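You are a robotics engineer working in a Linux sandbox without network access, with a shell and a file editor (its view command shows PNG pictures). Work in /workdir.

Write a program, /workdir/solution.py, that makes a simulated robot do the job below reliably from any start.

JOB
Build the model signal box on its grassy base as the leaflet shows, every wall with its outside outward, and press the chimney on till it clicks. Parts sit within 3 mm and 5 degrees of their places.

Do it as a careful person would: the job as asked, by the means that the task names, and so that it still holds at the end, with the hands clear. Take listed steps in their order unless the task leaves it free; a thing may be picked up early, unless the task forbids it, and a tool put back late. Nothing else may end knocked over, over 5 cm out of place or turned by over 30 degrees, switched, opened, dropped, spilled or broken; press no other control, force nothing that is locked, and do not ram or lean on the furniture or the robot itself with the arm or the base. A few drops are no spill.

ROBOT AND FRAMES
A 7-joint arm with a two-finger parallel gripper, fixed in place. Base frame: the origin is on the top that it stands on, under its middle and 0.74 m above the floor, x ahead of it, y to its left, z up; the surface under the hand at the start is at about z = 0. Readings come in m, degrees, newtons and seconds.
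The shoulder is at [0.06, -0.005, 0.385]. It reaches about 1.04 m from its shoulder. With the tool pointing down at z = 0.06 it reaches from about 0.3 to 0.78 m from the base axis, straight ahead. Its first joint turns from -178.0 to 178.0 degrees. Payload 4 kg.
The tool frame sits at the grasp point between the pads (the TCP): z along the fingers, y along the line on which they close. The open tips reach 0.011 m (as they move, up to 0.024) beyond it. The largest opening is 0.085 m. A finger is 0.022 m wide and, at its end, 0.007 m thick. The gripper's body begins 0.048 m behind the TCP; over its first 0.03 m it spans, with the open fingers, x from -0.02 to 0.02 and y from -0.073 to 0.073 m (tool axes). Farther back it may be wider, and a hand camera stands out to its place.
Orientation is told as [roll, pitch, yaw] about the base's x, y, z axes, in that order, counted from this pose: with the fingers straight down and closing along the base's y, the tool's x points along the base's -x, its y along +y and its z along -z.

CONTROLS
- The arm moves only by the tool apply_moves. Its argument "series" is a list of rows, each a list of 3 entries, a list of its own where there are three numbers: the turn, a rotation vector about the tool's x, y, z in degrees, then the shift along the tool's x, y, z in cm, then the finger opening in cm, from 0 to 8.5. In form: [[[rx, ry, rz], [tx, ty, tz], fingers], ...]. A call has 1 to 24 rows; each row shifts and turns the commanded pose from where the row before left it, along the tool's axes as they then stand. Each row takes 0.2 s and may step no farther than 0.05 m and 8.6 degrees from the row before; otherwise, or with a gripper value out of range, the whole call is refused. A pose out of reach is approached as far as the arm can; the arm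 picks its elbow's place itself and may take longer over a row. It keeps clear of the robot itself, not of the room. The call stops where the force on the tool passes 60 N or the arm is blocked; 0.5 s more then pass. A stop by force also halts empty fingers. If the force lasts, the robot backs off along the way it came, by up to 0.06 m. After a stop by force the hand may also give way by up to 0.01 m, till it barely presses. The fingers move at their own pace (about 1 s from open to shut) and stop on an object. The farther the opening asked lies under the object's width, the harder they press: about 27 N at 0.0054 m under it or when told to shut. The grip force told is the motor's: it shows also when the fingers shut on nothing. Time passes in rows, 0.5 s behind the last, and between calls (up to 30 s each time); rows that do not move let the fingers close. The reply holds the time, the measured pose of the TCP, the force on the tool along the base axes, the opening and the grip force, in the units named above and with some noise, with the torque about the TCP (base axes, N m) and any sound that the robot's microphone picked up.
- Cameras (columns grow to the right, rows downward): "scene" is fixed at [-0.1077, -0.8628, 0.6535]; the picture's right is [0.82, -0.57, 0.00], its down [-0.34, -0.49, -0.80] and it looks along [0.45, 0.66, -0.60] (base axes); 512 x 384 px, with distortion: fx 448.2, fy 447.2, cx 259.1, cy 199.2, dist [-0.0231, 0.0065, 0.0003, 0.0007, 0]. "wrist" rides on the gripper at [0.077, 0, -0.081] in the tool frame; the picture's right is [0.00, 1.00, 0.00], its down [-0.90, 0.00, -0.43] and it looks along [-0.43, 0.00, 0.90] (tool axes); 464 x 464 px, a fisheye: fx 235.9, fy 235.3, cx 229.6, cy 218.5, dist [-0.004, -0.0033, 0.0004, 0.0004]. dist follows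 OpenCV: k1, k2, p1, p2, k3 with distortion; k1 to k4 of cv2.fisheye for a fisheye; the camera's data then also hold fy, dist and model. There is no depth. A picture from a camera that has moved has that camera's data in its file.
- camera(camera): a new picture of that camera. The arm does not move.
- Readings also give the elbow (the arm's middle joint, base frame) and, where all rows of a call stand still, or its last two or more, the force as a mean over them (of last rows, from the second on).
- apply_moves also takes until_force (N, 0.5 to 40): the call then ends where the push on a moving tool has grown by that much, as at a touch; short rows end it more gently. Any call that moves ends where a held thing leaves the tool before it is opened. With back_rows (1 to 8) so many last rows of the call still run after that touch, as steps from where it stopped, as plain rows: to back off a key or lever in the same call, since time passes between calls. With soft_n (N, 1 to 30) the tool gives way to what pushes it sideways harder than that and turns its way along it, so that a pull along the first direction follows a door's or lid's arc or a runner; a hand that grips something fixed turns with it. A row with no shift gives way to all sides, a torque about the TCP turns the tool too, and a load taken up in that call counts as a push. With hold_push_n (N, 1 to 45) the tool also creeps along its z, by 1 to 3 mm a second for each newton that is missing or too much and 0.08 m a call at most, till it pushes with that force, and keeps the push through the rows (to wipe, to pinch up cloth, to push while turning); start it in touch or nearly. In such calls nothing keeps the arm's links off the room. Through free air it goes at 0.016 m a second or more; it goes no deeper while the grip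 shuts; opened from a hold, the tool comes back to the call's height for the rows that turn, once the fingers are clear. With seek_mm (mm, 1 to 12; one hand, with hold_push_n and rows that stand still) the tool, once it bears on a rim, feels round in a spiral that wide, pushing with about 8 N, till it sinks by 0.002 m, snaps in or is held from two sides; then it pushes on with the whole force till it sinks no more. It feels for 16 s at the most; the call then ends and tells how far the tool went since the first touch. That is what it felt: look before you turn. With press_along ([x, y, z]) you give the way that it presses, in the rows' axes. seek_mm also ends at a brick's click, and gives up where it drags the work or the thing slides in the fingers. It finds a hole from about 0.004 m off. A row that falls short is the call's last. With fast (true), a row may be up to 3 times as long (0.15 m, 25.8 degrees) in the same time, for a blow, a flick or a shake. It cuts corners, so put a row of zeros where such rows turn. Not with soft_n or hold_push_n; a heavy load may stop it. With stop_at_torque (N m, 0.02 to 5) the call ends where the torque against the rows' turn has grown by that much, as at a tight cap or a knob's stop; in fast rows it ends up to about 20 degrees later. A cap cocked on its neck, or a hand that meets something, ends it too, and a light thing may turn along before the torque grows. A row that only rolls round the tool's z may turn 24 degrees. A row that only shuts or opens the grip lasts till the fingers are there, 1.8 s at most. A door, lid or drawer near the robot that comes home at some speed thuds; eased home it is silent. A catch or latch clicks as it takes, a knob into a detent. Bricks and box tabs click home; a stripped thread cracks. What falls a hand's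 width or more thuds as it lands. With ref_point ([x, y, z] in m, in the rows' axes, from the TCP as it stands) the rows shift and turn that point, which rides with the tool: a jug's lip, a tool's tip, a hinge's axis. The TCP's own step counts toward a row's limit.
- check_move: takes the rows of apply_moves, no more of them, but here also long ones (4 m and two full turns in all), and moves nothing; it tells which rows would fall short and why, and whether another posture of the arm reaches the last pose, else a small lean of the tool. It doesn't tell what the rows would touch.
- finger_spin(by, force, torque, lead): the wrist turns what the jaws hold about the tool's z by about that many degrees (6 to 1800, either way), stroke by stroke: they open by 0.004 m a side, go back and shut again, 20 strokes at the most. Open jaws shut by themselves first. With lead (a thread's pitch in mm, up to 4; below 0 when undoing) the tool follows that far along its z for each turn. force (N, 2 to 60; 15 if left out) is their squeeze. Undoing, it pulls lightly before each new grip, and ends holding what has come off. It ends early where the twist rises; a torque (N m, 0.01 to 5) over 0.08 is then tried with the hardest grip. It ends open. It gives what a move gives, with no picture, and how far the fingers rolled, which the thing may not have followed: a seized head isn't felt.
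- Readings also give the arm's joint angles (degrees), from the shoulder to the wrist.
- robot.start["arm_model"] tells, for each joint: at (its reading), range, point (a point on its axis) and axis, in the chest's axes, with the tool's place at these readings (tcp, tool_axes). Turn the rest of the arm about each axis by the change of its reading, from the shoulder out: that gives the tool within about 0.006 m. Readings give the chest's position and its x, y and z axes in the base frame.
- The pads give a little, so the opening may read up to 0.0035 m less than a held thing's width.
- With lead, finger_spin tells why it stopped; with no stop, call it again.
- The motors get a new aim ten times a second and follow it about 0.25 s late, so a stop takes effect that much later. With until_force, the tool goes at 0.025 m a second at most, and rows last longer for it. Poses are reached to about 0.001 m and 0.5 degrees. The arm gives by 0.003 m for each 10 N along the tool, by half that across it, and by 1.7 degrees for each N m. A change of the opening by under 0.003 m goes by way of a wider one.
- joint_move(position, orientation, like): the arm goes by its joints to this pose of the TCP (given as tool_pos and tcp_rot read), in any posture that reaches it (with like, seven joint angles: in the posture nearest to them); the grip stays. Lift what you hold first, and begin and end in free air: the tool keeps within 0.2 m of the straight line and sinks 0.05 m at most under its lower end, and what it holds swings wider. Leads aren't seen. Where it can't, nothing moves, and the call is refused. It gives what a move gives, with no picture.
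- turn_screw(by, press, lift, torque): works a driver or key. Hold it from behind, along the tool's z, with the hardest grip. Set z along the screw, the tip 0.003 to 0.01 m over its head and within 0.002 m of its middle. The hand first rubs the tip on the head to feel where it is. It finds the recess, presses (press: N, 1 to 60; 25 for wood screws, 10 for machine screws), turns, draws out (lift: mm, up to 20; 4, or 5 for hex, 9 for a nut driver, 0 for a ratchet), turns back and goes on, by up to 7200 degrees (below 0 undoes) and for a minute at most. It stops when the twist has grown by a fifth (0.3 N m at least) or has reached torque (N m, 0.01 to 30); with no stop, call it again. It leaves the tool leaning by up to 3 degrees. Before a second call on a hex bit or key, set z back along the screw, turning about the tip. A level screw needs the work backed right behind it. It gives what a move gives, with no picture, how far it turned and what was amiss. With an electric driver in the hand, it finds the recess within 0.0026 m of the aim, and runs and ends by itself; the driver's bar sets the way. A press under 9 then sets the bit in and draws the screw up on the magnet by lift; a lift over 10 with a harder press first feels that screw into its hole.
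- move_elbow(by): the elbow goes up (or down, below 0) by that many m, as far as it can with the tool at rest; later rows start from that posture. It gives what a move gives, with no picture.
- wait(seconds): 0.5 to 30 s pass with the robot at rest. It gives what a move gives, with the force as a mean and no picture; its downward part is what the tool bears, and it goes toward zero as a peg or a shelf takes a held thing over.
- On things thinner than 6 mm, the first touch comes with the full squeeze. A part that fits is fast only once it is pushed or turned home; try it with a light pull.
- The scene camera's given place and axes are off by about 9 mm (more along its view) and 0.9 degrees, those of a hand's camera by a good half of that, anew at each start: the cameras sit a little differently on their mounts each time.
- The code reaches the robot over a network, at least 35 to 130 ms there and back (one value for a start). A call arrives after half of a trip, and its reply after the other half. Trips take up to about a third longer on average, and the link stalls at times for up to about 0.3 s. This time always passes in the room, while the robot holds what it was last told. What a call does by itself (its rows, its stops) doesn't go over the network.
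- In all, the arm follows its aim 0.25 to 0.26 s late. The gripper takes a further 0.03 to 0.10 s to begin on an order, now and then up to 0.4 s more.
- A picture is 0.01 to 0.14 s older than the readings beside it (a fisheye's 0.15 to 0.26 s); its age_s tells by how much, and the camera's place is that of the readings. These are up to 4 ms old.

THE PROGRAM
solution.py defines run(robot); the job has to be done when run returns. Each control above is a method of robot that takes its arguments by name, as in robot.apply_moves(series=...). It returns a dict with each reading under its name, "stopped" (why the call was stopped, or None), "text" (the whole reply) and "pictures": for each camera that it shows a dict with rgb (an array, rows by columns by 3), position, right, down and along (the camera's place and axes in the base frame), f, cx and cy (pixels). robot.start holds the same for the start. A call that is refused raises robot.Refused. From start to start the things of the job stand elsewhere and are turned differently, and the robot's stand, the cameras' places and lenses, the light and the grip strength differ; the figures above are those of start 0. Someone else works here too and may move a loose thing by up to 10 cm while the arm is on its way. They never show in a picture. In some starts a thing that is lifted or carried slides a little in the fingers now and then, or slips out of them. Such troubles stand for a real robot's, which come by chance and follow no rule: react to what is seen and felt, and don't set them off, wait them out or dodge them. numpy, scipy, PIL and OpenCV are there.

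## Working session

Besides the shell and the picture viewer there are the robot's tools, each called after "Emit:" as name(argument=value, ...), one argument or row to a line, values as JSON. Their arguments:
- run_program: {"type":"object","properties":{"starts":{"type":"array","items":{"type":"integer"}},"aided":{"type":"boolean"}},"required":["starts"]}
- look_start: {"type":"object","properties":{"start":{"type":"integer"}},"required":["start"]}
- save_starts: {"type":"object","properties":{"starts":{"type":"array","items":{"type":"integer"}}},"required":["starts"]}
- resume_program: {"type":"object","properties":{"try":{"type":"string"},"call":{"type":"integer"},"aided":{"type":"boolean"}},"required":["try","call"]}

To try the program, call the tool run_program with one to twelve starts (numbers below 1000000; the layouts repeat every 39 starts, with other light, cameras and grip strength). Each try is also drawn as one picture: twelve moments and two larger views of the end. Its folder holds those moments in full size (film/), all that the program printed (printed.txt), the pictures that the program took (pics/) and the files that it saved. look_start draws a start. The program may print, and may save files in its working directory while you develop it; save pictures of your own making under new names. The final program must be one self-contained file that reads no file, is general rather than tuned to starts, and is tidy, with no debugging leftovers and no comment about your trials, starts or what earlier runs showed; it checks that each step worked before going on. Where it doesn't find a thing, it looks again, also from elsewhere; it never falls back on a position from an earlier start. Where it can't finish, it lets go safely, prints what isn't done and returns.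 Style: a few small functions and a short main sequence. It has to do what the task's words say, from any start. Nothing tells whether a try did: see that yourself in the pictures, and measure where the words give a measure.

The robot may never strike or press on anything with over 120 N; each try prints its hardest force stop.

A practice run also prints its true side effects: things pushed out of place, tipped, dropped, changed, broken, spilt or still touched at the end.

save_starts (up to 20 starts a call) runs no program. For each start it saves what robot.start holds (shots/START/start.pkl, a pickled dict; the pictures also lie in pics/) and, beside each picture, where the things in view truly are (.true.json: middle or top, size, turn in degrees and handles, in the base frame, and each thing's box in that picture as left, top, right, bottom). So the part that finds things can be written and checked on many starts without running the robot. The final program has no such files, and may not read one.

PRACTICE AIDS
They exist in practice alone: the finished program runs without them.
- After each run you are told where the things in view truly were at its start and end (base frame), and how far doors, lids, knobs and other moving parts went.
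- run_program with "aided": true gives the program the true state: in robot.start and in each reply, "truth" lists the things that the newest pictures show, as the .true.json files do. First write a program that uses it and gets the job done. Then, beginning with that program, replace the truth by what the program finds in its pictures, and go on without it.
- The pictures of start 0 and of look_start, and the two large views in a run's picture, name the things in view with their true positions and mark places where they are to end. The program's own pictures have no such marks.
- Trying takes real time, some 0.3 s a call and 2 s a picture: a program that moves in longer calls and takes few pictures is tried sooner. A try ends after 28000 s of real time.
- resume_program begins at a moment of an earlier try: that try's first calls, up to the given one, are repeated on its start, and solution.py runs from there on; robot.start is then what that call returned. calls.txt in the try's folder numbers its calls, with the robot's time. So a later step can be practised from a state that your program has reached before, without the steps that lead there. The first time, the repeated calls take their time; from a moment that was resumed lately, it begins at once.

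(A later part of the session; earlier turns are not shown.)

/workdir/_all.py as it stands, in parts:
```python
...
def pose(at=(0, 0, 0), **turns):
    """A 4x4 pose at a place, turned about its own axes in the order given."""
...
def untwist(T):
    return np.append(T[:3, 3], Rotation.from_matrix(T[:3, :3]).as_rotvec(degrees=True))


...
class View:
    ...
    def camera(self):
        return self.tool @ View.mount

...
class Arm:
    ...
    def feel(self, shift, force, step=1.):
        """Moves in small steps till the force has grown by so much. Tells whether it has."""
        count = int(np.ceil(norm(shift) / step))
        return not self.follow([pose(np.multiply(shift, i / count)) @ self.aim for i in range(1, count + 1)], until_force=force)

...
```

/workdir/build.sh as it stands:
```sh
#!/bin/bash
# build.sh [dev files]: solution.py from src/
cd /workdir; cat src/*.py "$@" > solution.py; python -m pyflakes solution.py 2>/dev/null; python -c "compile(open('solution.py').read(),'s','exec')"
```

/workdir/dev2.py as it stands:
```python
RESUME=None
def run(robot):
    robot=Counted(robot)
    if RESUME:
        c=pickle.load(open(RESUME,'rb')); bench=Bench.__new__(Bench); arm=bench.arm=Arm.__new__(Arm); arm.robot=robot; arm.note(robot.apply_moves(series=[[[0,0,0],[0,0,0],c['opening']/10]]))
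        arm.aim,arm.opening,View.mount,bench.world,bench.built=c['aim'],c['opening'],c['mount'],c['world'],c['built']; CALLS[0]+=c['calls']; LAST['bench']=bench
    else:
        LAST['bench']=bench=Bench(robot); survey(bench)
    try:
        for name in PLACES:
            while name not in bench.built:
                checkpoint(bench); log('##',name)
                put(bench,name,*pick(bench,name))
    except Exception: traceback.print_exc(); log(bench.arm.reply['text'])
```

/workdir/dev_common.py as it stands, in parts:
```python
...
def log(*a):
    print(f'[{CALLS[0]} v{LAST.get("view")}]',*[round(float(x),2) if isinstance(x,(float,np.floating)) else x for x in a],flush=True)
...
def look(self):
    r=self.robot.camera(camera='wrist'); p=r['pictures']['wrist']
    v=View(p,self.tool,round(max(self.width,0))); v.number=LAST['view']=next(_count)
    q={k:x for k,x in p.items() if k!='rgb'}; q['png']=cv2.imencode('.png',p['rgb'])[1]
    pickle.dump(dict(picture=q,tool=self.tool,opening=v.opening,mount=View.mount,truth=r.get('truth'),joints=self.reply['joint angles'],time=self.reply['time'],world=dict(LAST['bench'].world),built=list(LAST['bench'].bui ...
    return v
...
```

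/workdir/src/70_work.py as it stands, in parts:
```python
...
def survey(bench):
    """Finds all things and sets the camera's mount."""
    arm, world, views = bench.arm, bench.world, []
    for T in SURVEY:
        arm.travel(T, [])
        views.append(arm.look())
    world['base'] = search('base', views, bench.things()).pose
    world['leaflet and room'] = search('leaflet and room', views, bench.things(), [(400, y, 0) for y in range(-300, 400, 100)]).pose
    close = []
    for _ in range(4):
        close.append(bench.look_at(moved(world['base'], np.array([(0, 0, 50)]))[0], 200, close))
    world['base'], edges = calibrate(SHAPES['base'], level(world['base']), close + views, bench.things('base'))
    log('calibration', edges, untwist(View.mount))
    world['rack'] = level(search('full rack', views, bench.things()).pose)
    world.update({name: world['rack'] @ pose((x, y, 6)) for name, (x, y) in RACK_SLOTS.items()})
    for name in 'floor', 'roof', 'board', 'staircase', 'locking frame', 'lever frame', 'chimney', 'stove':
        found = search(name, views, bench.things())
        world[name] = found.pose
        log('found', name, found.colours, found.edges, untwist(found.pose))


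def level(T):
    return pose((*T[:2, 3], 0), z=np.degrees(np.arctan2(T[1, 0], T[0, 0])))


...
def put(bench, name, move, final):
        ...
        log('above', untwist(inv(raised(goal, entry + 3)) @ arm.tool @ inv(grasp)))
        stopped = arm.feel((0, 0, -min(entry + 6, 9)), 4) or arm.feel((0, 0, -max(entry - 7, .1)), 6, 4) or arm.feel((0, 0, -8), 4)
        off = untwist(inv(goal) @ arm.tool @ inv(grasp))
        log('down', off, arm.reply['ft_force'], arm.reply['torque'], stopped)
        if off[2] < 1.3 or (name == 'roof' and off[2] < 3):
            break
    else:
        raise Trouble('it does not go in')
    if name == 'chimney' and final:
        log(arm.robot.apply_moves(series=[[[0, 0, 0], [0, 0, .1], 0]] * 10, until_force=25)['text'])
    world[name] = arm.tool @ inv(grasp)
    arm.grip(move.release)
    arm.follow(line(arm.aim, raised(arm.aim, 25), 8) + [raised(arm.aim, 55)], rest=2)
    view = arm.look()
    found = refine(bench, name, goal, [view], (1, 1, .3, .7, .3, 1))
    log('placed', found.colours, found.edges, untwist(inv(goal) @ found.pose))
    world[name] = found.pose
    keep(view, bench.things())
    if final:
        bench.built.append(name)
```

```bash
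cd /workdir && python - <<'E'
def sub(f,a,b):
    s=open(f).read(); assert s.count(a)==1,(f,a,s.count(a)); open(f,'w').write(s.replace(a,b))
sub('src/70_work.py','''        log('found', name, found.colours, found.edges, untwist(found.pose))
''','''        log('found', name, found.colours, found.edges, untwist(found.pose))
        if name == 'board':
            world[name] = min((level(found.pose) @ pose(z=turn) for turn in (0, 180)),
                              key=lambda T: norm((T @ pose((-45, -48, 0)) - world['floor'])[:2, 3]))
''')
sub('src/70_work.py','''    if name == 'chimney' and final:
        log(arm.robot.apply_moves(series=[[[0, 0, 0], [0, 0, .1], 0]] * 10, until_force=25)['text'])
''','''    if name == 'chimney' and final:
        log(arm.reply.get('heard'))
        arm.feel((0, 0, -6), 10)
        log(arm.reply.get('heard'), arm.reply['ft_force'])
''')
sub('dev2.py','''log(bench.arm.reply['text'])''','''log(bench.arm.reply['text'][-300:]); robot.camera(camera='scene'); bench.arm.look()''')
E
./build.sh dev_common.py dev2.py
```

```text
(no output)
```

Emit:
run_program(
  starts=[1,2,3,4,5,6,7,8,9,10,11,12],
  aided=true,
)

```text
start 1: the program ran to its end; ended at 145 s after 84 calls; force stops 0; side effects: cabin stairs is still touched; picture: runs/013_start1/film.png
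truly, at the start (base frame, m): grassy kit base middle [0.301, 0.074, 0.04], turned -88.0 degrees; windowed long brick wall middle [0.305, 0.421, 0.034], turned -87.0 degrees; plain long brick wall middle [0.357, 0.423, 0.034], turned -87.0 degrees; plain short brick wall middle [0.312, 0.285, 0.034], turned -87.0 degrees; brick door wall middle [0.364, 0.287, 0.034], turned -87.0 degrees; long glazed wall middle [0.201, 0.416, 0.031], turned -87.0 degrees; long boarded wall middle [0.253, 0.418, 0.031], turned -87.0 degrees; boarded door wall middle [0.208, 0.28, 0.031], turned -87.0 degrees; short glazed wall middle [0.26, 0.282, 0.031], turned -87.0 degrees; locking frame middle [0.407, -0.201, 0.019], turned -164.0 degrees; cabin floor middle [0.252, -0.17, 0.041], turned -90.0 degrees; lever frame middle [0.176, -0.373, 0.017], turned -87.0 degrees; round stove middle [0.382, -0.319, 0.024], turned -112.0 degrees; slate roof middle [0.07, -0.233, 0.024], turned 90.0 degrees; brick staircase middle [0.141, -0.104, 0.037], turned -38.0 degrees; brick chimney middle [0.413, -0.005, 0.018], turned 102.0 degrees
truly, at the end (base frame, m): grassy kit base middle [0.301, 0.074, 0.04], turned -88.0 degrees; windowed long brick wall middle [0.305, 0.421, 0.034], turned -87.0 degrees; plain long brick wall middle [0.357, 0.423, 0.034], turned -87.0 degrees; plain short brick wall middle [0.312, 0.285, 0.034], turned -87.0 degrees; brick door wall middle [0.364, 0.287, 0.034], turned -87.0 degrees; long glazed wall middle [0.201, 0.416, 0.031], turned -87.0 degrees; long boarded wall middle [0.253, 0.418, 0.031], turned -87.0 degrees; boarded door wall middle [0.208, 0.28, 0.031], turned -87.0 degrees; short glazed wall middle [0.26, 0.282, 0.031], turned -87.0 degrees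; locking frame middle [0.407, -0.201, 0.019], turned -164.0 degrees; cabin floor middle [0.252, -0.17, 0.041], turned -90.0 degrees; lever frame middle [0.176, -0.373, 0.017], turned -87.0 degrees; round stove middle [0.382, -0.319, 0.024], turned -112.0 degrees; slate roof middle [0.07, -0.233, 0.024], turned 90.0 degrees; brick staircase middle [0.309, 0.153, 0.05], turned -88.0 degrees; brick chimney middle [0.413, -0.005, 0.018], turned 102.0 degrees
42] [22.0, 34.0, 34.0] [-46.3  276.95 -34.41 188.07  15.44  17.67] [  0.59 254.4  -26.72  91.58  23.98   0.91]
[24 v11]   grounded 0.69 0.22 [ 3.79  3.42 -2.28  5.64 -7.63  0.3 ]
[24 v11] second look staircase 2.68 0.69 [-0.37 -0.02 -0.64 -0.27  0.27  0.24]
[28 v11] gripped 21.8 [-0.09 -0.01  0.51  0.23  0.21  0.23]
[31 v12] host base 2.4 0.68 [-0.17 -0.23  0.    0.01  0.01 -0.01]
[31 v12] held 0.36 21.8 [ 1.48  0.03  0.21 -0.    0.13  0.01]
[37 v12] above [-0.34  0.22 -0.53  0.35 -0.03 -0.03]
[38 v12] down [-0.45  0.27  5.47  0.44 -0.03 -0.17] [1.5, -0.5, 0.4] [0.0, -0.05, -0.08] True
[42 v12] above [ 0.06 -0.12  0.59 -0.01 -0.23  0.13]
[43 v12] down [-0.93  0.44  5.23  0.26 -0.13  0.01] [1.9, 0.4, 0.8] [0.06, -0.13, -0.11] True
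[46 v12] above [ 0.46 -0.15  0.3  -0.11  0.07  0.17]
[47 v12] down [ 1.07  0.18  4.83 -0.02 -0.13  0.03] [3.0, -0.1, 0.7] [0.09, -0.08, -0.08] True
[53 v12] above [-0.52  0.19 -0.51 -0.2  -0.23  0.21]
[54 v12] down [-0.51  0.39  4.93 -0.2  -0.13  0.21] [-0.6, -0.7, 0.5] [0.04, -0.03, -0.01] True
[58 v12] above [ 0.1   0.76  0.27 -0.2  -0.03  0.21]
[59 v12] down [-0.01  0.67  4.7  -0.11  0.07  0.17] [-0.4, 0.6, 0.7] [0.08, -0.04, -0.03] True
[61 v12] above [-0.05 -0.39  0.27 -0.11 -0.03  0.07]
[62 v12] down [-0.04  0.02  4.77  0.08 -0.03 -0.01] [3.1, 0.3, 0.8] [0.03, -0.09, -0.13] True
[65 v12] above [ 0.61  0.94 -0.33 -0.2  -0.03  0.21]
[66 v12] down [ 0.71  1.04  4.54 -0.11  0.17  0.17] [-0.7, 0.3, 0.6] [0.08, -0.04, -0.01] True
[69 v12] above [-0.56 -0.47  0.24 -0.02  0.17  0.03]
[70 v12] down [-0.55  0.13  4.35  0.17  0.47 -0.05] [1.1, -1.0, 0.5] [0.03, -0.02, -0.02] True
[74 v12] above [ 0.94 -0.72  0.2  -0.02  0.07  0.03]
[75 v12] down [ 0.25 -0.01  4.14  0.17  0.17 -0.25] [2.3, -0.7, 1.9] [0.06, -0.13, -0.11] True
[81 v12] above [-1.41  0.86 -0.16  0.17  0.17  0.25]
[82 v12] down [-0.52  0.63  4.28  0.17  0.27  0.25] [0.3, 0.5, 1.1] [0.05, 0.06, -0.05] True
Traceback (most recent call last):
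  File "solution.py", line 1073, in run
    put(bench,name,*pick(bench,name))
    ~~~^^^^^^^^^^^^^^^^^^^^^^^^^^^^^^
  File "solution.py", line 1015, in put
    raise Trouble('it does not go in')
<run_path>.Trouble: it does not go in
[82 v12] a turn about the tool's z of: [160.0, -340.0]
chest position: [0.0001, -0.0001, 0.3848]
chest axes: [[1.0, 0.0, 0.0], [0.0, 1.0, 0.0], [0.0, 0.0, 1.0]]
stopped in row 4: the force on the tool changed by as much as was asked; the commanded pose now lies on the row's line, as far along as the tool got

start 2: the program ran to its end; ended at 146 s after 87 calls; force stops 0; side effects: cabin stairs is still touched; picture: runs/013_start2/film.png
truly, at the start (base frame, m): grassy kit base middle [0.315, -0.112, 0.04], turned -92.0 degrees; windowed long brick wall middle [0.311, 0.236, 0.034], turned -90.0 degrees; plain long brick wall middle [0.363, 0.236, 0.034], turned -90.0 degrees; plain short brick wall middle [0.311, 0.1, 0.034], turned -90.0 degrees; brick door wall middle [0.363, 0.1, 0.034], turned -90.0 degrees; long glazed wall middle [0.207, 0.236, 0.031], turned -90.0 degrees; long boarded wall middle [0.259, 0.236, 0.031], turned -90.0 degrees; boarded door wall middle [0.207, 0.1, 0.031], turned -90.0 degrees; short glazed wall middle [0.259, 0.1, 0.031], turned -90.0 degrees; locking frame middle [0.076, -0.248, 0.013], turned -42.0 degrees; cabin floor middle [0.252, -0.37, 0.041], turned -90.0 degrees; lever frame middle [0.61, -0.418, 0.014], turned 104.0 degrees; round stove middle [0.21, -0.519, 0.024], turned 58.0 degrees; slate roof middle [0.393, -0.375, 0.03], turned -90.0 degrees; brick staircase middle [0.078, -0.529, 0.031], turned -18.0 degrees; brick chimney middle [0.158, -0.3,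 0.024], turned 16.0 degrees
truly, at the end (base frame, m): grassy kit base middle [0.315, -0.112, 0.04], turned -92.0 degrees; windowed long brick wall middle [0.311, 0.236, 0.034], turned -90.0 degrees; plain long brick wall middle [0.363, 0.236, 0.034], turned -90.0 degrees; plain short brick wall middle [0.311, 0.1, 0.034], turned -90.0 degrees; brick door wall middle [0.363, 0.1, 0.034], turned -90.0 degrees; long glazed wall middle [0.207, 0.236, 0.031], turned -90.0 degrees; long boarded wall middle [0.259, 0.236, 0.031], turned -90.0 degrees; boarded door wall middle [0.207, 0.1, 0.031], turned -90.0 degrees; short glazed wall middle [0.259, 0.1, 0.031], turned -90.0 degrees; locking frame middle [0.076, -0.248, 0.013], turned -42.0 degrees; cabin floor middle [0.252, -0.37, 0.041], turned -90.0 degrees; lever frame middle [0.61, -0.418, 0.014], turned 104.0 degrees; round stove middle [0.21, -0.519, 0.024], turned 58.0 degrees; slate roof middle [0.393, -0.375, 0.03], turned -90.0 degrees; brick staircase middle [0.33, -0.043, 0.053], turned -92.0 degrees; brick chimney middle [0.158, -0.3, 0.024], turned 16.0 degrees
0.  ] [22.0, 34.0, 34.0] [-87.11 536.21 -22.81 247.73   0.01   0.04] [-11.43 273.68  -5.06  99.02  -0.     0.  ]
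[25 v11]   grounded 0.44 0.35 [-2.08  0.17  0.54  0.51  2.56  1.05]
[25 v11] second look staircase 1.76 0.44 [ 2.23  0.52 -0.71 -0.5  -2.61 -0.74]
[32 v11] gripped 21.8 [-0.19 -0.35  0.47  0.08  0.03 -0.01]
[35 v12] host base 3.37 0.74 [ 0.08 -0.09  0.02  0.01  0.   -0.  ]
[35 v12] held 0.13 21.8 [-0.2   0.01 -0.01 -0.   -0.04  0.  ]
[38 v12] above [-0.11  0.15  0.51 -0.11 -0.03 -0.09]
[39 v12] down [-0.31  0.15  4.21 -0.11 -0.03 -0.09] [0.6, 0.6, 0.2] [0.0, 0.0, -0.02] True
[45 v12] above [-0.12  0.35  0.61 -0.11 -0.03 -0.09]
[46 v12] down [ 0.49  0.05  4.21 -0.11 -0.03  0.01] [-0.1, -0.1, 0.3] [-0.03, 0.06, 0.01] True
[47 v12] above [ 0.6  -0.12  0.11 -0.11 -0.03 -0.09]
[48 v12] down [ 0.69 -0.01  4.21 -0.11 -0.03 -0.09] [0.1, 0.5, 0.2] [-0.04, 0.07, -0.02] True
[50 v12] above [-0.81  0.02 -0.09 -0.11 -0.03 -0.09]
[51 v12] down [-0.92  0.19  4.31 -0.11 -0.03  0.01] [0.9, -0.4, 0.6] [-0.02, -0.01, 0.0] True
[57 v12] above [ 0.48  0.28  0.01 -0.11 -0.03 -0.09]
[58 v12] down [ 0.47  0.65  4.01 -0.11 -0.03  0.01] [0.9, -0.3, 0.2] [-0.01, -0.01, 0.03] True
[61 v12] above [ 0.01 -0.47  0.01 -0.11 -0.03  0.01]
[62 v12] down [ 0.   -0.27  4.01 -0.11 -0.03  0.01] [-0.4, 0.0, 0.1] [-0.03, 0.04, 0.0] True
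[63 v12] above [ 0.57  0.58 -0.09 -0.11 -0.03 -0.09]
[64 v12] down [ 1.37  0.62  4.11 -0.11 -0.03 -0.09] [0.7, -0.3, 0.0] [0.01, -0.01, 0.01] True
[70 v12] above [-0.94 -1.52  0.11 -0.11 -0.03  0.01]
[71 v12] down [-0.67 -0.87  4.21 -0.11 -0.03 -0.09] [-0.5, -0.1, -0.6] [-0.03, 0.03, 0.03] True
[77 v12] above [-0.05 -1.28  0.51 -0.11 -0.03  0.01]
[78 v12] down [ 1.14 -1.19  3.91 -0.11 -0.03 -0.09] [-0.5, -0.6, 0.8] [-0.01, -0.02, -0.03] True
[84 v12] above [-1.33  0.47 -0.89 -0.11 -0.03  0.01]
[85 v12] down [-0.15  1.05  4.21 -0.11 -0.03 -0.09] [-0.5, -0.2, 0.9] [-0.03, 0.0, 0.03] True
Traceback (most recent call last):
  File "solution.py", line 1073, in run
    put(bench,name,*pick(bench,name))
    ~~~^^^^^^^^^^^^^^^^^^^^^^^^^^^^^^
  File "solution.py", line 1015, in put
    raise Trouble('it does not go in')
<run_path>.Trouble: it does not go in
[85 v12] a turn about the tool's z of: [180.0, -340.0]
chest position: [0.0001, -0.0002, 0.3847]
chest axes: [[1.0, 0.0, 0.0], [0.0, 1.0, 0.0], [0.0, 0.0, 1.0]]
stopped in row 5: the force on the tool changed by as much as was asked; the commanded pose now lies on the row's line, as far along as the tool got

start 3: the program ran to its end; ended at 172 s after 97 calls; force stops 0; side effects: cabin locking is still touched; picture: runs/013_start3/film.png
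truly, at the start (base frame, m): grassy kit base middle [0.342, -0.124, 0.04], turned -87.0 degrees; windowed long brick wall middle [0.31, 0.238, 0.034], turned -90.0 degrees; plain long brick wall middle [0.362, 0.239, 0.034], turned -90.0 degrees; plain short brick wall middle [0.31, 0.102, 0.034], turned -90.0 degrees; brick door wall middle [0.362, 0.103, 0.034], turned -90.0 degrees; long glazed wall middle [0.206, 0.238, 0.031], turned -90.0 degrees; long boarded wall middle [0.258, 0.238, 0.031], turned -90.0 degrees; boarded door wall middle [0.206, 0.102, 0.031], turned -90.0 degrees; short glazed wall middle [0.258, 0.102, 0.031], turned -90.0 degrees; locking frame middle [0.219, -0.528, 0.019], turned 153.0 degrees; cabin floor middle [0.385, -0.58, 0.032], turned -102.0 degrees; lever frame middle [0.078, -0.429, 0.014], turned -133.0 degrees; round stove middle [0.209, -0.621, 0.018], turned 107.0 degrees; slate roof middle [0.393, -0.375, 0.03], turned -90.0 degrees; brick staircase middle [0.181, -0.234, 0.031], turned 95.0 degrees; brick chimney middle [0.099, -0.298, 0.018], turned 137.0 degrees
truly, at the end (base frame, m): grassy kit base middle [0.342, -0.124, 0.04], turned -87.0 degrees; windowed long brick wall middle [0.31, 0.238, 0.034], turned -90.0 degrees; plain long brick wall middle [0.362, 0.239, 0.034], turned -90.0 degrees; plain short brick wall middle [0.31, 0.102, 0.034], turned -90.0 degrees; brick door wall middle [0.362, 0.103, 0.034], turned -90.0 degrees; long glazed wall middle [0.206, 0.238, 0.031], turned -90.0 degrees; long boarded wall middle [0.258, 0.238, 0.031], turned -90.0 degrees; boarded door wall middle [0.206, 0.102, 0.031], turned -90.0 degrees; short glazed wall middle [0.258, 0.102, 0.031], turned -90.0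 degrees; locking frame middle [0.344, -0.159, 0.033], turned 93.0 degrees; cabin floor middle [0.385, -0.58, 0.032], turned -102.0 degrees; lever frame middle [0.078, -0.429, 0.014], turned -133.0 degrees; round stove middle [0.209, -0.621, 0.018], turned 107.0 degrees; slate roof middle [0.393, -0.375, 0.03], turned -90.0 degrees; brick staircase middle [0.349, -0.046, 0.049], turned -87.0 degrees; brick chimney middle [0.099, -0.298, 0.018], turned 137.0 degrees
    0.  ] [18.2, 30.2, 30.2] [-73.24 551.57 -36.91 226.05   0.    -0.  ] [-29.54 325.49 -24.89 122.54  -0.     0.  ]
[41 v15]   grounded 0.82 0.79 [-0.26 -0.07 -0.59  0.12  0.17  0.  ]
[41 v15] second look locking frame 2.48 0.82 [-0.14  0.06  0.   -0.    0.    0.03]
[50 v15] gripped 18.1 [-0.11 -0.53 -0.01 -0.1  -0.1   0.14]
[53 v16] host base 3.11 0.75 [-0.27  0.42  0.01  0.    0.    0.1 ]
[53 v16] held 0.46 18.1 [ 1.27 -0.04  0.35 -0.   -0.77  0.01]
[54 v16] above [-0.04 -0.22 -0.07  0.1   0.06 -0.21]
[55 v16] down [ 0.09  0.28  2.63  0.1   0.06 -0.21] [-0.5, -0.2, 0.2] [0.04, 0.03, -0.01] True
[56 v16] above [-0.13 -0.11 -0.17  0.1   0.06 -0.21]
[57 v16] down [ 0.4   0.36  2.73  0.1   0.06 -0.21] [-1.0, 0.9, 0.3] [-0.02, 0.06, -0.01] True
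[63 v16] above [ 0.3   0.36  0.23  0.1   0.06 -0.21]
[64 v16] down [ 0.87 -0.17  2.93  0.1   0.06 -0.21] [-0.5, 0.2, 0.8] [0.08, 0.0, 0.01] True
[67 v16] above [-0.64 -0.29  0.43  0.1   0.06 -0.21]
[68 v16] down [-0.01  0.18  2.53  0.1   0.06 -0.21] [1.0, 0.6, 0.9] [0.03, 0.01, 0.0] True
[74 v16] above [-0.01  0.28  0.43  0.1   0.06 -0.21]
[75 v16] down [ 0.5   0.4   2.83 -0.    0.07 -0.11] [-1.1, -1.3, 0.0] [0.03, 0.05, 0.0] True
[79 v16] above [-0.15 -0.41  0.23  0.1   0.06 -0.21]
[80 v16] down [-0.04 -0.32  2.63  0.1   0.06 -0.21] [0.9, -0.4, 0.6] [0.01, 0.0, -0.01] True
[81 v16] above [ 0.51  0.55 -0.07  0.1   0.06 -0.21]
[82 v16] down [ 0.71  0.54  2.63  0.1   0.06 -0.21] [-0.6, -0.6, 0.3] [0.05, 0.01, 0.01] True
[85 v16] above [-0.97 -0.77  0.23  0.1   0.06 -0.21]
[86 v16] down [ 0.01 -0.36  2.73  0.2  -0.04 -0.11] [1.9, -2.6, 0.1] [-0.03, -0.01, 0.02] True
[92 v16] above [ 1.13 -0.78  0.33  0.1   0.06 -0.21]
[93 v16] down [ 0.95 -0.47  2.73  0.1   0.07 -0.11] [0.4, -0.3, -0.2] [0.0, 0.0, 0.0] True
[94 v16] above [-1.    0.53  0.23  0.1   0.06 -0.21]
[95 v16] down [-0.45  0.31  4.23  0.1  -0.04 -0.21] [0.1, -0.1, -0.8] [-0.04, 0.01, -0.02] True
Traceback (most recent call last):
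  File "solution.py", line 1073, in run
    put(bench,name,*pick(bench,name))
    ~~~^^^^^^^^^^^^^^^^^^^^^^^^^^^^^^
  File "solution.py", line 1015, in put
    raise Trouble('it does not go in')
<run_path>.Trouble: it does not go in
[95 v16] w a turn about the tool's z of: [190.0, -310.0]
chest position: [-0.0001, -0.0, 0.3848]
chest axes: [[1.0, 0.0, 0.0], [0.0, 1.0, 0.0], [0.0, 0.0, 1.0]]
stopped in row 4: the force on the tool changed by as much as was asked; the commanded pose now lies on the row's line, as far along as the tool got

start 4: the program ran to its end; ended at 599 s after 355 calls; force stops 0; side effects: none; picture: runs/013_start4/film.png
truly, at the start (base frame, m): grassy kit base middle [0.295, -0.12, 0.04], turned -90.0 degrees; windowed long brick wall middle [0.311, 0.236, 0.034], turned -90.0 degrees; plain long brick wall middle [0.363, 0.236, 0.034], turned -90.0 degrees; plain short brick wall middle [0.311, 0.1, 0.034], turned -90.0 degrees; brick door wall middle [0.363, 0.1, 0.034], turned -90.0 degrees; long glazed wall middle [0.207, 0.236, 0.031], turned -90.0 degrees; long boarded wall middle [0.259, 0.236, 0.031], turned -90.0 degrees; boarded door wall middle [0.207, 0.1, 0.031], turned -90.0 degrees; short glazed wall middle [0.259, 0.1, 0.031], turned -90.0 degrees; locking frame middle [0.065, -0.502, 0.013], turned 170.0 degrees; cabin floor middle [0.218, -0.582, 0.032], turned 25.0 degrees; lever frame middle [0.508, -0.499, 0.014], turned 104.0 degrees; round stove middle [0.493, -0.377, 0.018], turned -49.0 degrees; slate roof middle [0.393, -0.375, 0.03], turned -90.0 degrees; brick staircase middle [0.108, -0.269, 0.031], turned 27.0 degrees; brick chimney middle [0.104, -0.418, 0.018], turned 150.0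 degrees
truly, at the end (base frame, m): grassy kit base middle [0.295, -0.12, 0.04], turned -90.0 degrees; windowed long brick wall middle [0.253, -0.155, 0.046], turned -90.0 degrees; brick door wall middle [0.295, -0.221, 0.046], turned 0.0 degrees; long glazed wall middle [0.253, -0.156, 0.105], turned -90.0 degrees; short glazed wall middle [0.294, -0.222, 0.105], turned 0.0 degrees; cabin floor middle [0.295, -0.156, 0.102], turned -90.0 degrees; slate roof middle [0.295, -0.156, 0.148], turned -91.0 degrees; brick chimney middle [0.327, -0.199, 0.167], turned 180.0 degrees; signal box leaflet middle [0.57, -0.12, 0.133], turned -90.0 degrees; fittings board middle [0.3, -0.415, 0.007], turned -90.0 degrees; slotted wall board middle [0.285, 0.18, 0.008], turned -90.0 degrees
7.0, 17.0] [ 57.32 273.39 -15.48 212.65   0.     0.12] [-39.74 252.9   58.96 309.72  -0.01   0.35]
[295 v59] second look long glazed wall 0.93 0.73 [ 0.   -0.03  0.01 -0.13  0.    0.01]
[298 v59] gripped 4.7 [-0.31  0.26  0.93 -0.05 -0.1   0.37]
[301 v60] host floor 2.1 0.6 [ 0.21  0.57  0.01  0.   -0.   -0.34]
[301 v60] held 0.52 4.7 [-0.11  0.01  0.02 -0.06  0.08  0.16]
[303 v60] above [-0.19  0.13  0.34 -0.09 -0.11 -0.1 ]
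[306 v60] down [-0.67 -0.27 -0.44  0.01  0.1  -0.1 ] [0.9, -0.4, 0.8] [0.06, 0.01, 0.02] True
[309 v61] placed 2.98 0.78 [-0.   -0.3  -0.01  0.07  0.01  0.  ]
[309 v61] === checkpoint 13 time 529.9 cpu 78
[309 v61] ## roof
[311 v62]   grounded 0.72 0.74 [-0.2   0.15  0.55  0.36  0.13 -0.08]
[311 v62] first look roof 3.7 0.72 [-0.01  0.04  0.6  -0.74 -0.46 -0.21]
[311 v62] plan 0 [ -0.     0.    53.47 180.     0.     0.  ] [14.5, 26.5, 26.5] [-48.39 501.52 -16.03 138.26  -0.    -0.  ] [-33.3  283.92 102.15 122.94  -0.01   0.35]
[313 v63]   grounded 0.76 0.37 [-0.08  0.79  3.72 -4.33 -0.18 -0.02]
[313 v63] second look roof 3.61 0.76 [-0.1   0.05  0.16 -0.09  0.18 -0.01]
[318 v63] gripped 14.7 [ 0.17 -0.19 -0.77  0.09  0.28 -0.24]
[321 v64] host floor 1.27 0.58 [ 0.37  0.51 -0.    0.    0.   -0.44]
[321 v64] held 0.81 14.9 [ 0.04  0.05 -0.27 -0.01  0.13  0.07]
[323 v64] above [-0.03 -0.13  0.35 -0.06 -0.03 -0.07]
[326 v64] down [ 0.49 -0.83  0.45  0.04  0.07 -0.07] [-0.5, 0.4, -0.4] [0.07, 0.01, 0.01] True
[329 v65] placed 3.37 0.78 [ 0.38 -0.71  0.19  0.34  0.19 -0.08]
[329 v65] === checkpoint 14 time 564.1 cpu 81
[329 v65] ## chimney
[331 v66]   grounded 0.53 0.64 [-0.35 -0.63 -1.69 -0.49  0.32  0.77]
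[331 v66] first look chimney 2.84 0.53 [  0.52  -0.4    1.03   1.07   2.12 175.69]
[331 v66] plan 0 [ -0.     0.    33.05 180.     0.     0.  ] [16.0, 28.0, 28.0] [-84.07 420.72 -42.45 142.97  -0.     0.  ] [-36.95 333.21 106.79 126.07   0.17   0.01]
[333 v67]   grounded 0.68 0.73 [ 0.06 -0.09  0.61 -0.15  0.54  0.62]
[333 v67] second look chimney 3.01 0.68 [ 0.04 -0.07 -0.    0.   -0.    1.25]
[339 v67] gripped 15.2 [-0.2  -0.83 -0.25  0.3   0.1  -0.15]
[342 v68] host roof 3.31 0.69 [ 0.29  0.04  0.   -0.   -0.01  0.31]
[342 v68] held 0.58 15.2 [-0.75  0.   -0.03 -0.   -0.11  0.  ]
[348 v68] above [ 0.42 -0.16 -0.12 -0.09 -0.25  0.17]
[351 v68] down [-1.04  0.02 -0.03 -0.09 -0.15  0.17] [-0.1, 0.4, 1.0] [0.07, -0.01, -0.01] True
[351 v68] snap
[352 v68] None [-0.3, 0.8, 0.7]
[355 v69] placed 2.44 0.6 [-0.29 -0.03 -0.02 -0.09 -0.02 -0.05]

start 5: the program ran to its end; ended at 84 s after 34 calls; force stops 0; side effects: cabin stairs is still touched; picture: runs/013_start5/film.png
truly, at the start (base frame, m): grassy kit base middle [0.302, -0.12, 0.04], turned -80.0 degrees; windowed long brick wall middle [0.311, 0.236, 0.034], turned -90.0 degrees; plain long brick wall middle [0.363, 0.236, 0.034], turned -90.0 degrees; plain short brick wall middle [0.311, 0.1, 0.034], turned -90.0 degrees; brick door wall middle [0.363, 0.1, 0.034], turned -90.0 degrees; long glazed wall middle [0.207, 0.236, 0.031], turned -90.0 degrees; long boarded wall middle [0.259, 0.236, 0.031], turned -90.0 degrees; boarded door wall middle [0.207, 0.1, 0.031], turned -90.0 degrees; short glazed wall middle [0.259, 0.1, 0.031], turned -90.0 degrees; locking frame middle [0.27, -0.631, 0.013], turned -71.0 degrees; cabin floor middle [0.252, -0.37, 0.041], turned -90.0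 degrees; lever frame middle [0.454, -0.501, 0.02], turned -84.0 degrees; round stove middle [0.091, -0.436, 0.018], turned -30.0 degrees; slate roof middle [0.393, -0.375, 0.03], turned -90.0 degrees; brick staircase middle [0.316, -0.516, 0.037], turned -180.0 degrees; brick chimney middle [0.279, -0.569, 0.018], turned -128.0 degrees
truly, at the end (base frame, m): grassy kit base middle [0.237, -0.123, 0.04], turned -77.0 degrees; windowed long brick wall middle [0.311, 0.236, 0.034], turned -90.0 degrees; plain long brick wall middle [0.363, 0.236, 0.034], turned -90.0 degrees; plain short brick wall middle [0.311, 0.1, 0.034], turned -90.0 degrees; brick door wall middle [0.363, 0.1, 0.034], turned -90.0 degrees; long glazed wall middle [0.207, 0.236, 0.031], turned -90.0 degrees; long boarded wall middle [0.259, 0.236, 0.031], turned -90.0 degrees; boarded door wall middle [0.207, 0.1, 0.031], turned -90.0 degrees; short glazed wall middle [0.259, 0.1, 0.031], turned -90.0 degrees; locking frame middle [0.27, -0.631, 0.013], turned -71.0 degrees; cabin floor middle [0.252, -0.37, 0.041], turned -90.0 degrees; lever frame middle [0.454, -0.501, 0.02], turned -84.0 degrees; round stove middle [0.091, -0.436, 0.018], turned -30.0 degrees; slate roof middle [0.393, -0.375, 0.03], turned -90.0 degrees; brick staircase middle [0.299, -0.042, 0.067], turned -80.0 degrees; brick chimney middle [0.279, -0.569, 0.018], turned -128.0 degrees
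[20 v9] calibration 0.57 [ 81.38  -1.47 -91.42 -20.17 -20.6   88.75]
[20 v9] found floor 3.33 0.74 [ 252.29 -369.91   12.63   -0.13    0.32  -90.02]
[20 v9] found roof 3.33 0.69 [ 393.27 -374.86    5.45    1.03    0.22  -89.93]
[20 v9] found board 3.1 0.66 [ 300.69 -415.      0.      0.      0.    -89.84]
[20 v9] found staircase 2.31 0.8 [ 316.69 -515.82    3.94   -0.46   -0.4   179.95]
[20 v9] found locking frame 1.16 0.74 [ 271.83 -630.84   -2.43    1.76   -3.04  -70.22]
[20 v9] found lever frame 1.43 0.59 [ 454.74 -499.63    5.27    4.81    4.31  -82.69]
[20 v9] found chimney 2.04 0.67 [ 278.41 -569.4    -0.76   -0.82    2.27   49.97]
[20 v9] found stove 2.17 0.82 [  91.07 -435.59   -0.69    0.74   -2.17   39.95]
[20 v9] === checkpoint 0 time 34.1 cpu 44
[20 v9] ## staircase
[22 v10]   grounded 0.51 0.55 [ 1.05  0.44  2.1   0.35 -0.84 -0.  ]
[22 v10] first look staircase 3.5 0.51 [ 0.84  0.62  2.07  0.25 -0.29  1.5 ]
[22 v10] plan 0 [  21.53    0.     55.9  -179.75   -0.      9.42] [22.0, 34.0, 34.0] [-68.69 555.82 -15.29  70.14   0.15  -6.  ] [-20.99 266.25  -3.29 120.95   5.91   1.04]
[24 v11]   grounded 0.67 0.6 [ 0.02  0.01 -1.02  0.28 -0.13  0.25]
[24 v11] second look staircase 3.26 0.67 [ 0.   -0.18  0.   -0.    0.   -1.36]
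[29 v11] gripped 21.6 [ 0.24  0.41 -0.62 -0.31 -0.2  -0.11]
[32 v12] host base -1.05 0.08 [-0.01  0.28  0.    0.   -0.    0.51]
Traceback (most recent call last):
  File "solution.py", line 1073, in run
    put(bench,name,*pick(bench,name))
    ~~~^^^^^^^^^^^^^^^^^^^^^^^^^^^^^^
  File "solution.py", line 995, in put
    raise Trouble('the host is gone')
<run_path>.Trouble: the host is gone
[32 v12] .0]
gripper_width: 0.0216
gripper_force: 41.9
joint angles: [-34.3, 40.1, -17.2, 140.1, 53.6, 7.0, -113.2]
elbow: [0.2808, -0.1565, 0.707]
joints allow a turn about the tool's z of: [190.0, -320.0]
chest position: [0.0001, -0.0, 0.3848]
chest axes: [[1.0, 0.0, 0.0], [0.0, 1.0, 0.0], [0.0, 0.0, 1.0]]

start 6: the program ran to its end; ended at 177 s after 109 calls; force stops 0; side effects: cabin locking is still touched; picture: runs/013_start6/film.png
truly, at the start (base frame, m): grassy kit base middle [0.328, -0.126, 0.04], turned 82.0 degrees; windowed long brick wall middle [0.306, 0.235, 0.034], turned -88.0 degrees; plain long brick wall middle [0.358, 0.237, 0.034], turned -88.0 degrees; plain short brick wall middle [0.311, 0.099, 0.034], turned -88.0 degrees; brick door wall middle [0.363, 0.101, 0.034], turned -88.0 degrees; long glazed wall middle [0.203, 0.232, 0.031], turned -88.0 degrees; long boarded wall middle [0.254, 0.233, 0.031], turned -88.0 degrees; boarded door wall middle [0.207, 0.096, 0.031], turned -88.0 degrees; short glazed wall middle [0.259, 0.097, 0.031], turned -88.0 degrees; locking frame middle [0.131, -0.381, 0.017], turned 134.0 degrees; cabin floor middle [0.252, -0.37, 0.041], turned -90.0 degrees; lever frame middle [0.398, -0.564, 0.017], turned -115.0 degrees; round stove middle [0.464, -0.519, 0.018], turned -115.0 degrees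; slate roof middle [0.393, -0.375, 0.03], turned -90.0 degrees; brick staircase middle [0.254, -0.519, 0.037], turned -47.0 degrees; brick chimney middle [0.255, -0.637, 0.018], turned 154.0 degrees
truly, at the end (base frame, m): grassy kit base middle [0.328, -0.126, 0.04], turned 82.0 degrees; windowed long brick wall middle [0.306, 0.235, 0.034], turned -88.0 degrees; plain long brick wall middle [0.358, 0.237, 0.034], turned -88.0 degrees; plain short brick wall middle [0.311, 0.099, 0.034], turned -88.0 degrees; brick door wall middle [0.363, 0.101, 0.034], turned -88.0 degrees; long glazed wall middle [0.203, 0.232, 0.031], turned -88.0 degrees; long boarded wall middle [0.254, 0.233, 0.031], turned -88.0 degrees; boarded door wall middle [0.207, 0.096, 0.031], turned -88.0 degrees; short glazed wall middle [0.259, 0.097, 0.031], turned -88.0 degrees; locking frame middle [0.333, -0.09, 0.032], turned 82.0 degrees; cabin floor middle [0.252, -0.37, 0.041], turned -90.0 degrees; slate roof middle [0.393, -0.375, 0.03], turned -90.0 degrees; brick staircase middle [0.306, -0.201, 0.049], turned 82.0 degrees; brick chimney middle [0.255, -0.637, 0.018], turned 154.0 degrees; signal box leaflet middle [0.57, -0.12, 0.133], turned -90.0 degrees; slotted wall board middle [0.282, 0.178, 0.008], turned -88.0 degrees
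 ] [18.2, 30.2, 30.2] [-86.   381.42 -41.9  219.69  -0.02  -7.74] [-18.31 287.26 -24.9  100.82  -0.01  -0.  ]
[40 v15]   grounded 0.77 0.73 [-0.15 -0.12 -0.56  0.17  0.25  0.04]
[40 v15] second look locking frame 2.47 0.77 [ 0.01  0.17 -0.02  0.02  0.02  0.2 ]
[47 v15] gripped 18.0 [ 0.29  0.14  0.44  0.09 -0.04  0.14]
[50 v16] host base 3.27 0.69 [ 0.38  0.12 -0.   -0.   -0.01 -0.06]
[50 v16] held 0.51 18.0 [ 0.87 -0.04  0.4   0.02 -0.63 -0.07]
[54 v16] above [-0.04 -0.15  0.45 -0.09  0.1  -0.18]
[55 v16] down [-0.04  0.16  2.55 -0.09  0.2  -0.18] [-0.6, -1.2, 0.2] [0.03, 0.0, 0.0] True
[56 v16] above [ 0.03  0.06 -0.35 -0.09  0.1  -0.18]
[57 v16] down [ 0.17  0.09  2.85 -0.09  0.2  -0.18] [0.8, -0.6, -0.6] [0.0, -0.02, -0.01] True
[63 v16] above [ 0.07 -0.18  0.45  0.01  0.1  -0.18]
[64 v16] down [-0.01  0.67  2.75 -0.09  0.2  -0.18] [-1.3, -0.3, 1.0] [0.03, 0.05, 0.03] True
[65 v16] above [-0.88  0.1  -0.15  0.01  0.1  -0.28]
[66 v16] down [ 0.1  -0.12  2.75 -0.09  0.2  -0.18] [0.4, -0.8, -0.2] [0.03, -0.02, -0.06] True
[72 v16] above [ 0.48  1.23  0.25 -0.09  0.1  -0.28]
[73 v16] down [ 0.71  0.57  2.75 -0.09  0.2  -0.18] [-0.3, 0.4, 0.7] [0.01, 0.02, -0.01] True
[79 v16] above [-0.59 -1.33  0.15 -0.09  0.1  -0.18]
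[80 v16] down [ 0.46 -0.29  3.25  0.41  0.2  -0.07] [3.0, 0.0, -1.0] [0.03, -0.1, 0.05] True
[85 v16] above [ 0.4   0.88  0.16  0.21 -0.   -0.17]
[86 v16] down [ 0.73  0.67  2.96  0.11 -0.   -0.18] [-0.1, 0.3, 1.4] [-0.03, 0.03, 0.01] True
[92 v16] above [-0.46 -0.55  0.26  0.21 -0.1  -0.17]
[93 v16] down [ 0.32 -0.35  2.86  0.21 -0.1  -0.17] [0.4, -0.7, 0.2] [-0.01, 0.0, 0.02] True
[99 v16] above [ 1.39 -0.81 -0.24  0.21 -0.1  -0.17]
[100 v16] down [ 0.28 -0.45  2.96  0.21 -0.   -0.17] [0.0, 0.3, 0.4] [0.01, -0.03, 0.02] True
[106 v16] above [-1.02  0.99  0.46  0.21 -0.   -0.17]
[107 v16] down [-0.08  0.35  2.76  0.11 -0.1  -0.18] [-0.2, -1.2, 1.5] [0.01, 0.01, 0.02] True
Traceback (most recent call last):
  File "solution.py", line 1073, in run
    put(bench,name,*pick(bench,name))
    ~~~^^^^^^^^^^^^^^^^^^^^^^^^^^^^^^
  File "solution.py", line 1015, in put
    raise Trouble('it does not go in')
<run_path>.Trouble: it does not go in
[107 v16] ow a turn about the tool's z of: [170.0, -340.0]
chest position: [-0.0001, 0.0, 0.3849]
chest axes: [[1.0, 0.0, 0.0], [0.0, 1.0, 0.0], [0.0, 0.0, 1.0]]
stopped in row 6: the force on the tool changed by as much as was asked; the commanded pose now lies on the row's line, as far along as the tool got

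start 7: the program ran to its end; ended at 293 s after 168 calls; force stops 0; side effects: cabin lower back is still touched; picture: runs/013_start7/film.png
truly, at the start (base frame, m): grassy kit base middle [0.311, -0.122, 0.04], turned -92.0 degrees; windowed long brick wall middle [0.311, 0.236, 0.034], turned -90.0 degrees; plain long brick wall middle [0.363, 0.236, 0.034], turned -90.0 degrees; plain short brick wall middle [0.311, 0.1, 0.034], turned -90.0 degrees; brick door wall middle [0.363, 0.1, 0.034], turned -90.0 degrees; long glazed wall middle [0.207, 0.236, 0.031], turned -90.0 degrees; long boarded wall middle [0.259, 0.236, 0.031], turned -90.0 degrees; boarded door wall middle [0.207, 0.1, 0.031], turned -90.0 degrees; short glazed wall middle [0.259, 0.1, 0.031], turned -90.0 degrees; locking frame middle [0.2, -0.525, 0.019], turned 38.0 degrees; cabin floor middle [0.252, -0.37, 0.041], turned -90.0 degrees; lever frame middle [0.342, -0.636, 0.014], turned -17.0 degrees; round stove middle [0.125, -0.337, 0.008], turned 91.0 degrees; slate roof middle [0.448, -0.416, 0.03], turned -174.0 degrees; brick staircase middle [0.073, -0.4, 0.031], turned 65.0 degrees; brick chimney middle [0.45, -0.526, 0.024], turned -55.0 degrees
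truly, at the end (base frame, m): grassy kit base middle [0.311, -0.121, 0.04], turned -92.0 degrees; windowed long brick wall middle [0.311, 0.236, 0.034], turned -90.0 degrees; plain long brick wall middle [0.352, -0.159, 0.046], turned 88.0 degrees; plain short brick wall middle [0.312, -0.092, 0.046], turned 178.0 degrees; brick door wall middle [0.363, 0.1, 0.034], turned -90.0 degrees; long glazed wall middle [0.207, 0.236, 0.031], turned -90.0 degrees; long boarded wall middle [0.259, 0.236, 0.031], turned -90.0 degrees; boarded door wall middle [0.207, 0.1, 0.031], turned -90.0 degrees; short glazed wall middle [0.259, 0.1, 0.031], turned -90.0 degrees; locking frame middle [0.311, -0.157, 0.031], turned 88.0 degrees; cabin floor middle [0.252, -0.37, 0.041], turned -90.0 degrees; lever frame middle [0.342, -0.636, 0.014], turned -17.0 degrees; round stove middle [0.125, -0.337, 0.008], turned 91.0 degrees; slate roof middle [0.448, -0.416, 0.03], turned -174.0 degrees; brick staircase middle [0.325, -0.044, 0.049], turned -92.0 degrees; brick chimney middle [0.45, -0.526, 0.024], turned -55.0 degrees
86 v22] plan 0 [ -0.     0.    60.02   0.   180.     0.  ] [5.0, 17.0, 17.0] [ 38.44 379.47  -9.53 231.39  -0.    -0.98] [-28.54 332.15   2.51 116.85   0.01  -0.  ]
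[88 v23] second look plain long wall 3.13 0.7 [-0.01 -0.26  0.04 -0.43  0.    0.08]
[92 v23] gripped 4.6 [ 0.42 -0.2   0.16  0.05 -0.3   0.01]
[96 v24] host base 3.13 0.68 [ 0.34  0.38 -0.   -0.   -0.    0.01]
[96 v24] held 0.44 4.6 [ 0.66 -0.11  0.14 -0.05  0.07  0.09]
[98 v24] above [-0.15  0.13 -0.09  0.06  0.09  0.1 ]
[100 v24] down [0.34 0.44 6.41 0.06 0.09 0.  ] [0.4, -1.4, 0.3] [0.02, -0.02, -0.02] True
[102 v24] above [-0.05 -0.26 -0.29  0.16  0.29  0.  ]
[104 v24] down [-0.14 -0.16  6.41  0.16  0.19 -0.1 ] [-1.2, -3.1, 1.2] [0.0, 0.0, -0.02] True
[110 v24] above [ 0.46 -0.08  0.11 -0.34 -0.31 -0.2 ]
[112 v24] down [ 0.68 -0.45  6.31  0.06 -0.21 -0.2 ] [0.1, -3.7, 0.9] [-0.15, 0.02, -0.01] True
[118 v24] above [-0.34  0.11  0.21 -0.14 -0.21  0.  ]
[120 v24] down [-0.32 -0.79  6.41 -0.14 -0.11  0.1 ] [0.3, 2.9, 0.7] [0.14, -0.01, 0.01] True
[126 v24] above [-0.39  0.93  0.51 -0.04  0.39 -0.1 ]
[128 v24] down [-0.07  0.33  6.51 -0.14  0.19  0.  ] [3.4, -2.0, 1.2] [0.11, -0.04, -0.02] True
[132 v24] above [-0.32 -0.58  0.01  0.06 -0.11  0.  ]
[134 v24] down [-0.43 -0.7   6.41 -0.24 -0.01  0.  ] [-2.2, 1.4, 0.6] [0.01, 0.03, 0.04] True
[140 v24] above [ 0.54  0.54  0.21 -0.04 -0.01  0.  ]
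[142 v24] down [ 0.55  0.44  6.21  0.06 -0.11  0.  ] [0.4, -0.5, 0.9] [-0.03, -0.03, -0.02] True
[148 v24] above [-0.42 -0.57 -0.39  0.36 -0.01  0.01]
[150 v24] down [-0.43 -0.49  6.61 -0.04 -0.01  0.  ] [-1.5, 1.3, 0.7] [0.11, 0.02, 0.01] True
[156 v24] above [ 0.58 -1.25 -0.49 -0.04  0.19  0.  ]
[158 v24] down [ 0.37 -0.67  6.41 -0.14 -0.01  0.  ] [-0.1, -1.1, 0.4] [-0.05, 0.04, 0.03] True
[164 v24] above [-0.45  0.4   0.41 -0.24 -0.31  0.  ]
[166 v24] down [-0.46  0.31  6.71 -0.04 -0.01  0.  ] [0.9, 3.4, 1.4] [0.07, -0.02, -0.01] True
Traceback (most recent call last):
  File "solution.py", line 1073, in run
    put(bench,name,*pick(bench,name))
    ~~~^^^^^^^^^^^^^^^^^^^^^^^^^^^^^^
  File "solution.py", line 1015, in put
    raise Trouble('it does not go in')
<run_path>.Trouble: it does not go in
[166 v24] turn about the tool's z of: [180.0, -310.0]
chest position: [-0.0001, -0.0001, 0.3849]
chest axes: [[1.0, 0.0, 0.0], [0.0, 1.0, 0.0], [0.0, 0.0, 1.0]]
stopped in row 13: the force on the tool changed by as much as was asked; the commanded pose now lies on the row's line, as far along as the tool got

start 8: the program crashed; ended at 37 s after 20 calls; force stops 0; side effects: none; picture: runs/013_start8/film.png
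truly, at the start (base frame, m): grassy kit base middle [0.334, -0.078, 0.04], turned -96.0 degrees; windowed long brick wall middle [0.311, 0.286, 0.034], turned -90.0 degrees; plain long brick wall middle [0.363, 0.286, 0.034], turned -90.0 degrees; plain short brick wall middle [0.311, 0.15, 0.034], turned -90.0 degrees; brick door wall middle [0.363, 0.15, 0.034], turned -90.0 degrees; long glazed wall middle [0.207, 0.286, 0.031], turned -90.0 degrees; long boarded wall middle [0.259, 0.286, 0.031], turned -90.0 degrees; boarded door wall middle [0.207, 0.15, 0.031], turned -90.0 degrees; short glazed wall middle [0.259, 0.15, 0.031], turned -90.0 degrees; locking frame middle [0.494, -0.32, 0.013], turned -63.0 degrees; cabin floor middle [0.204, -0.499, 0.034], turned 90.0 degrees; lever frame middle [0.165, -0.292, 0.02], turned -58.0 degrees; round stove middle [0.324, -0.475, 0.024], turned -40.0 degrees; slate roof middle [0.393, -0.325, 0.03], turned -90.0 degrees; brick staircase middle [0.072, -0.24, 0.031], turned 26.0 degrees; brick chimney middle [0.101, -0.411, 0.018], turned 16.0 degrees
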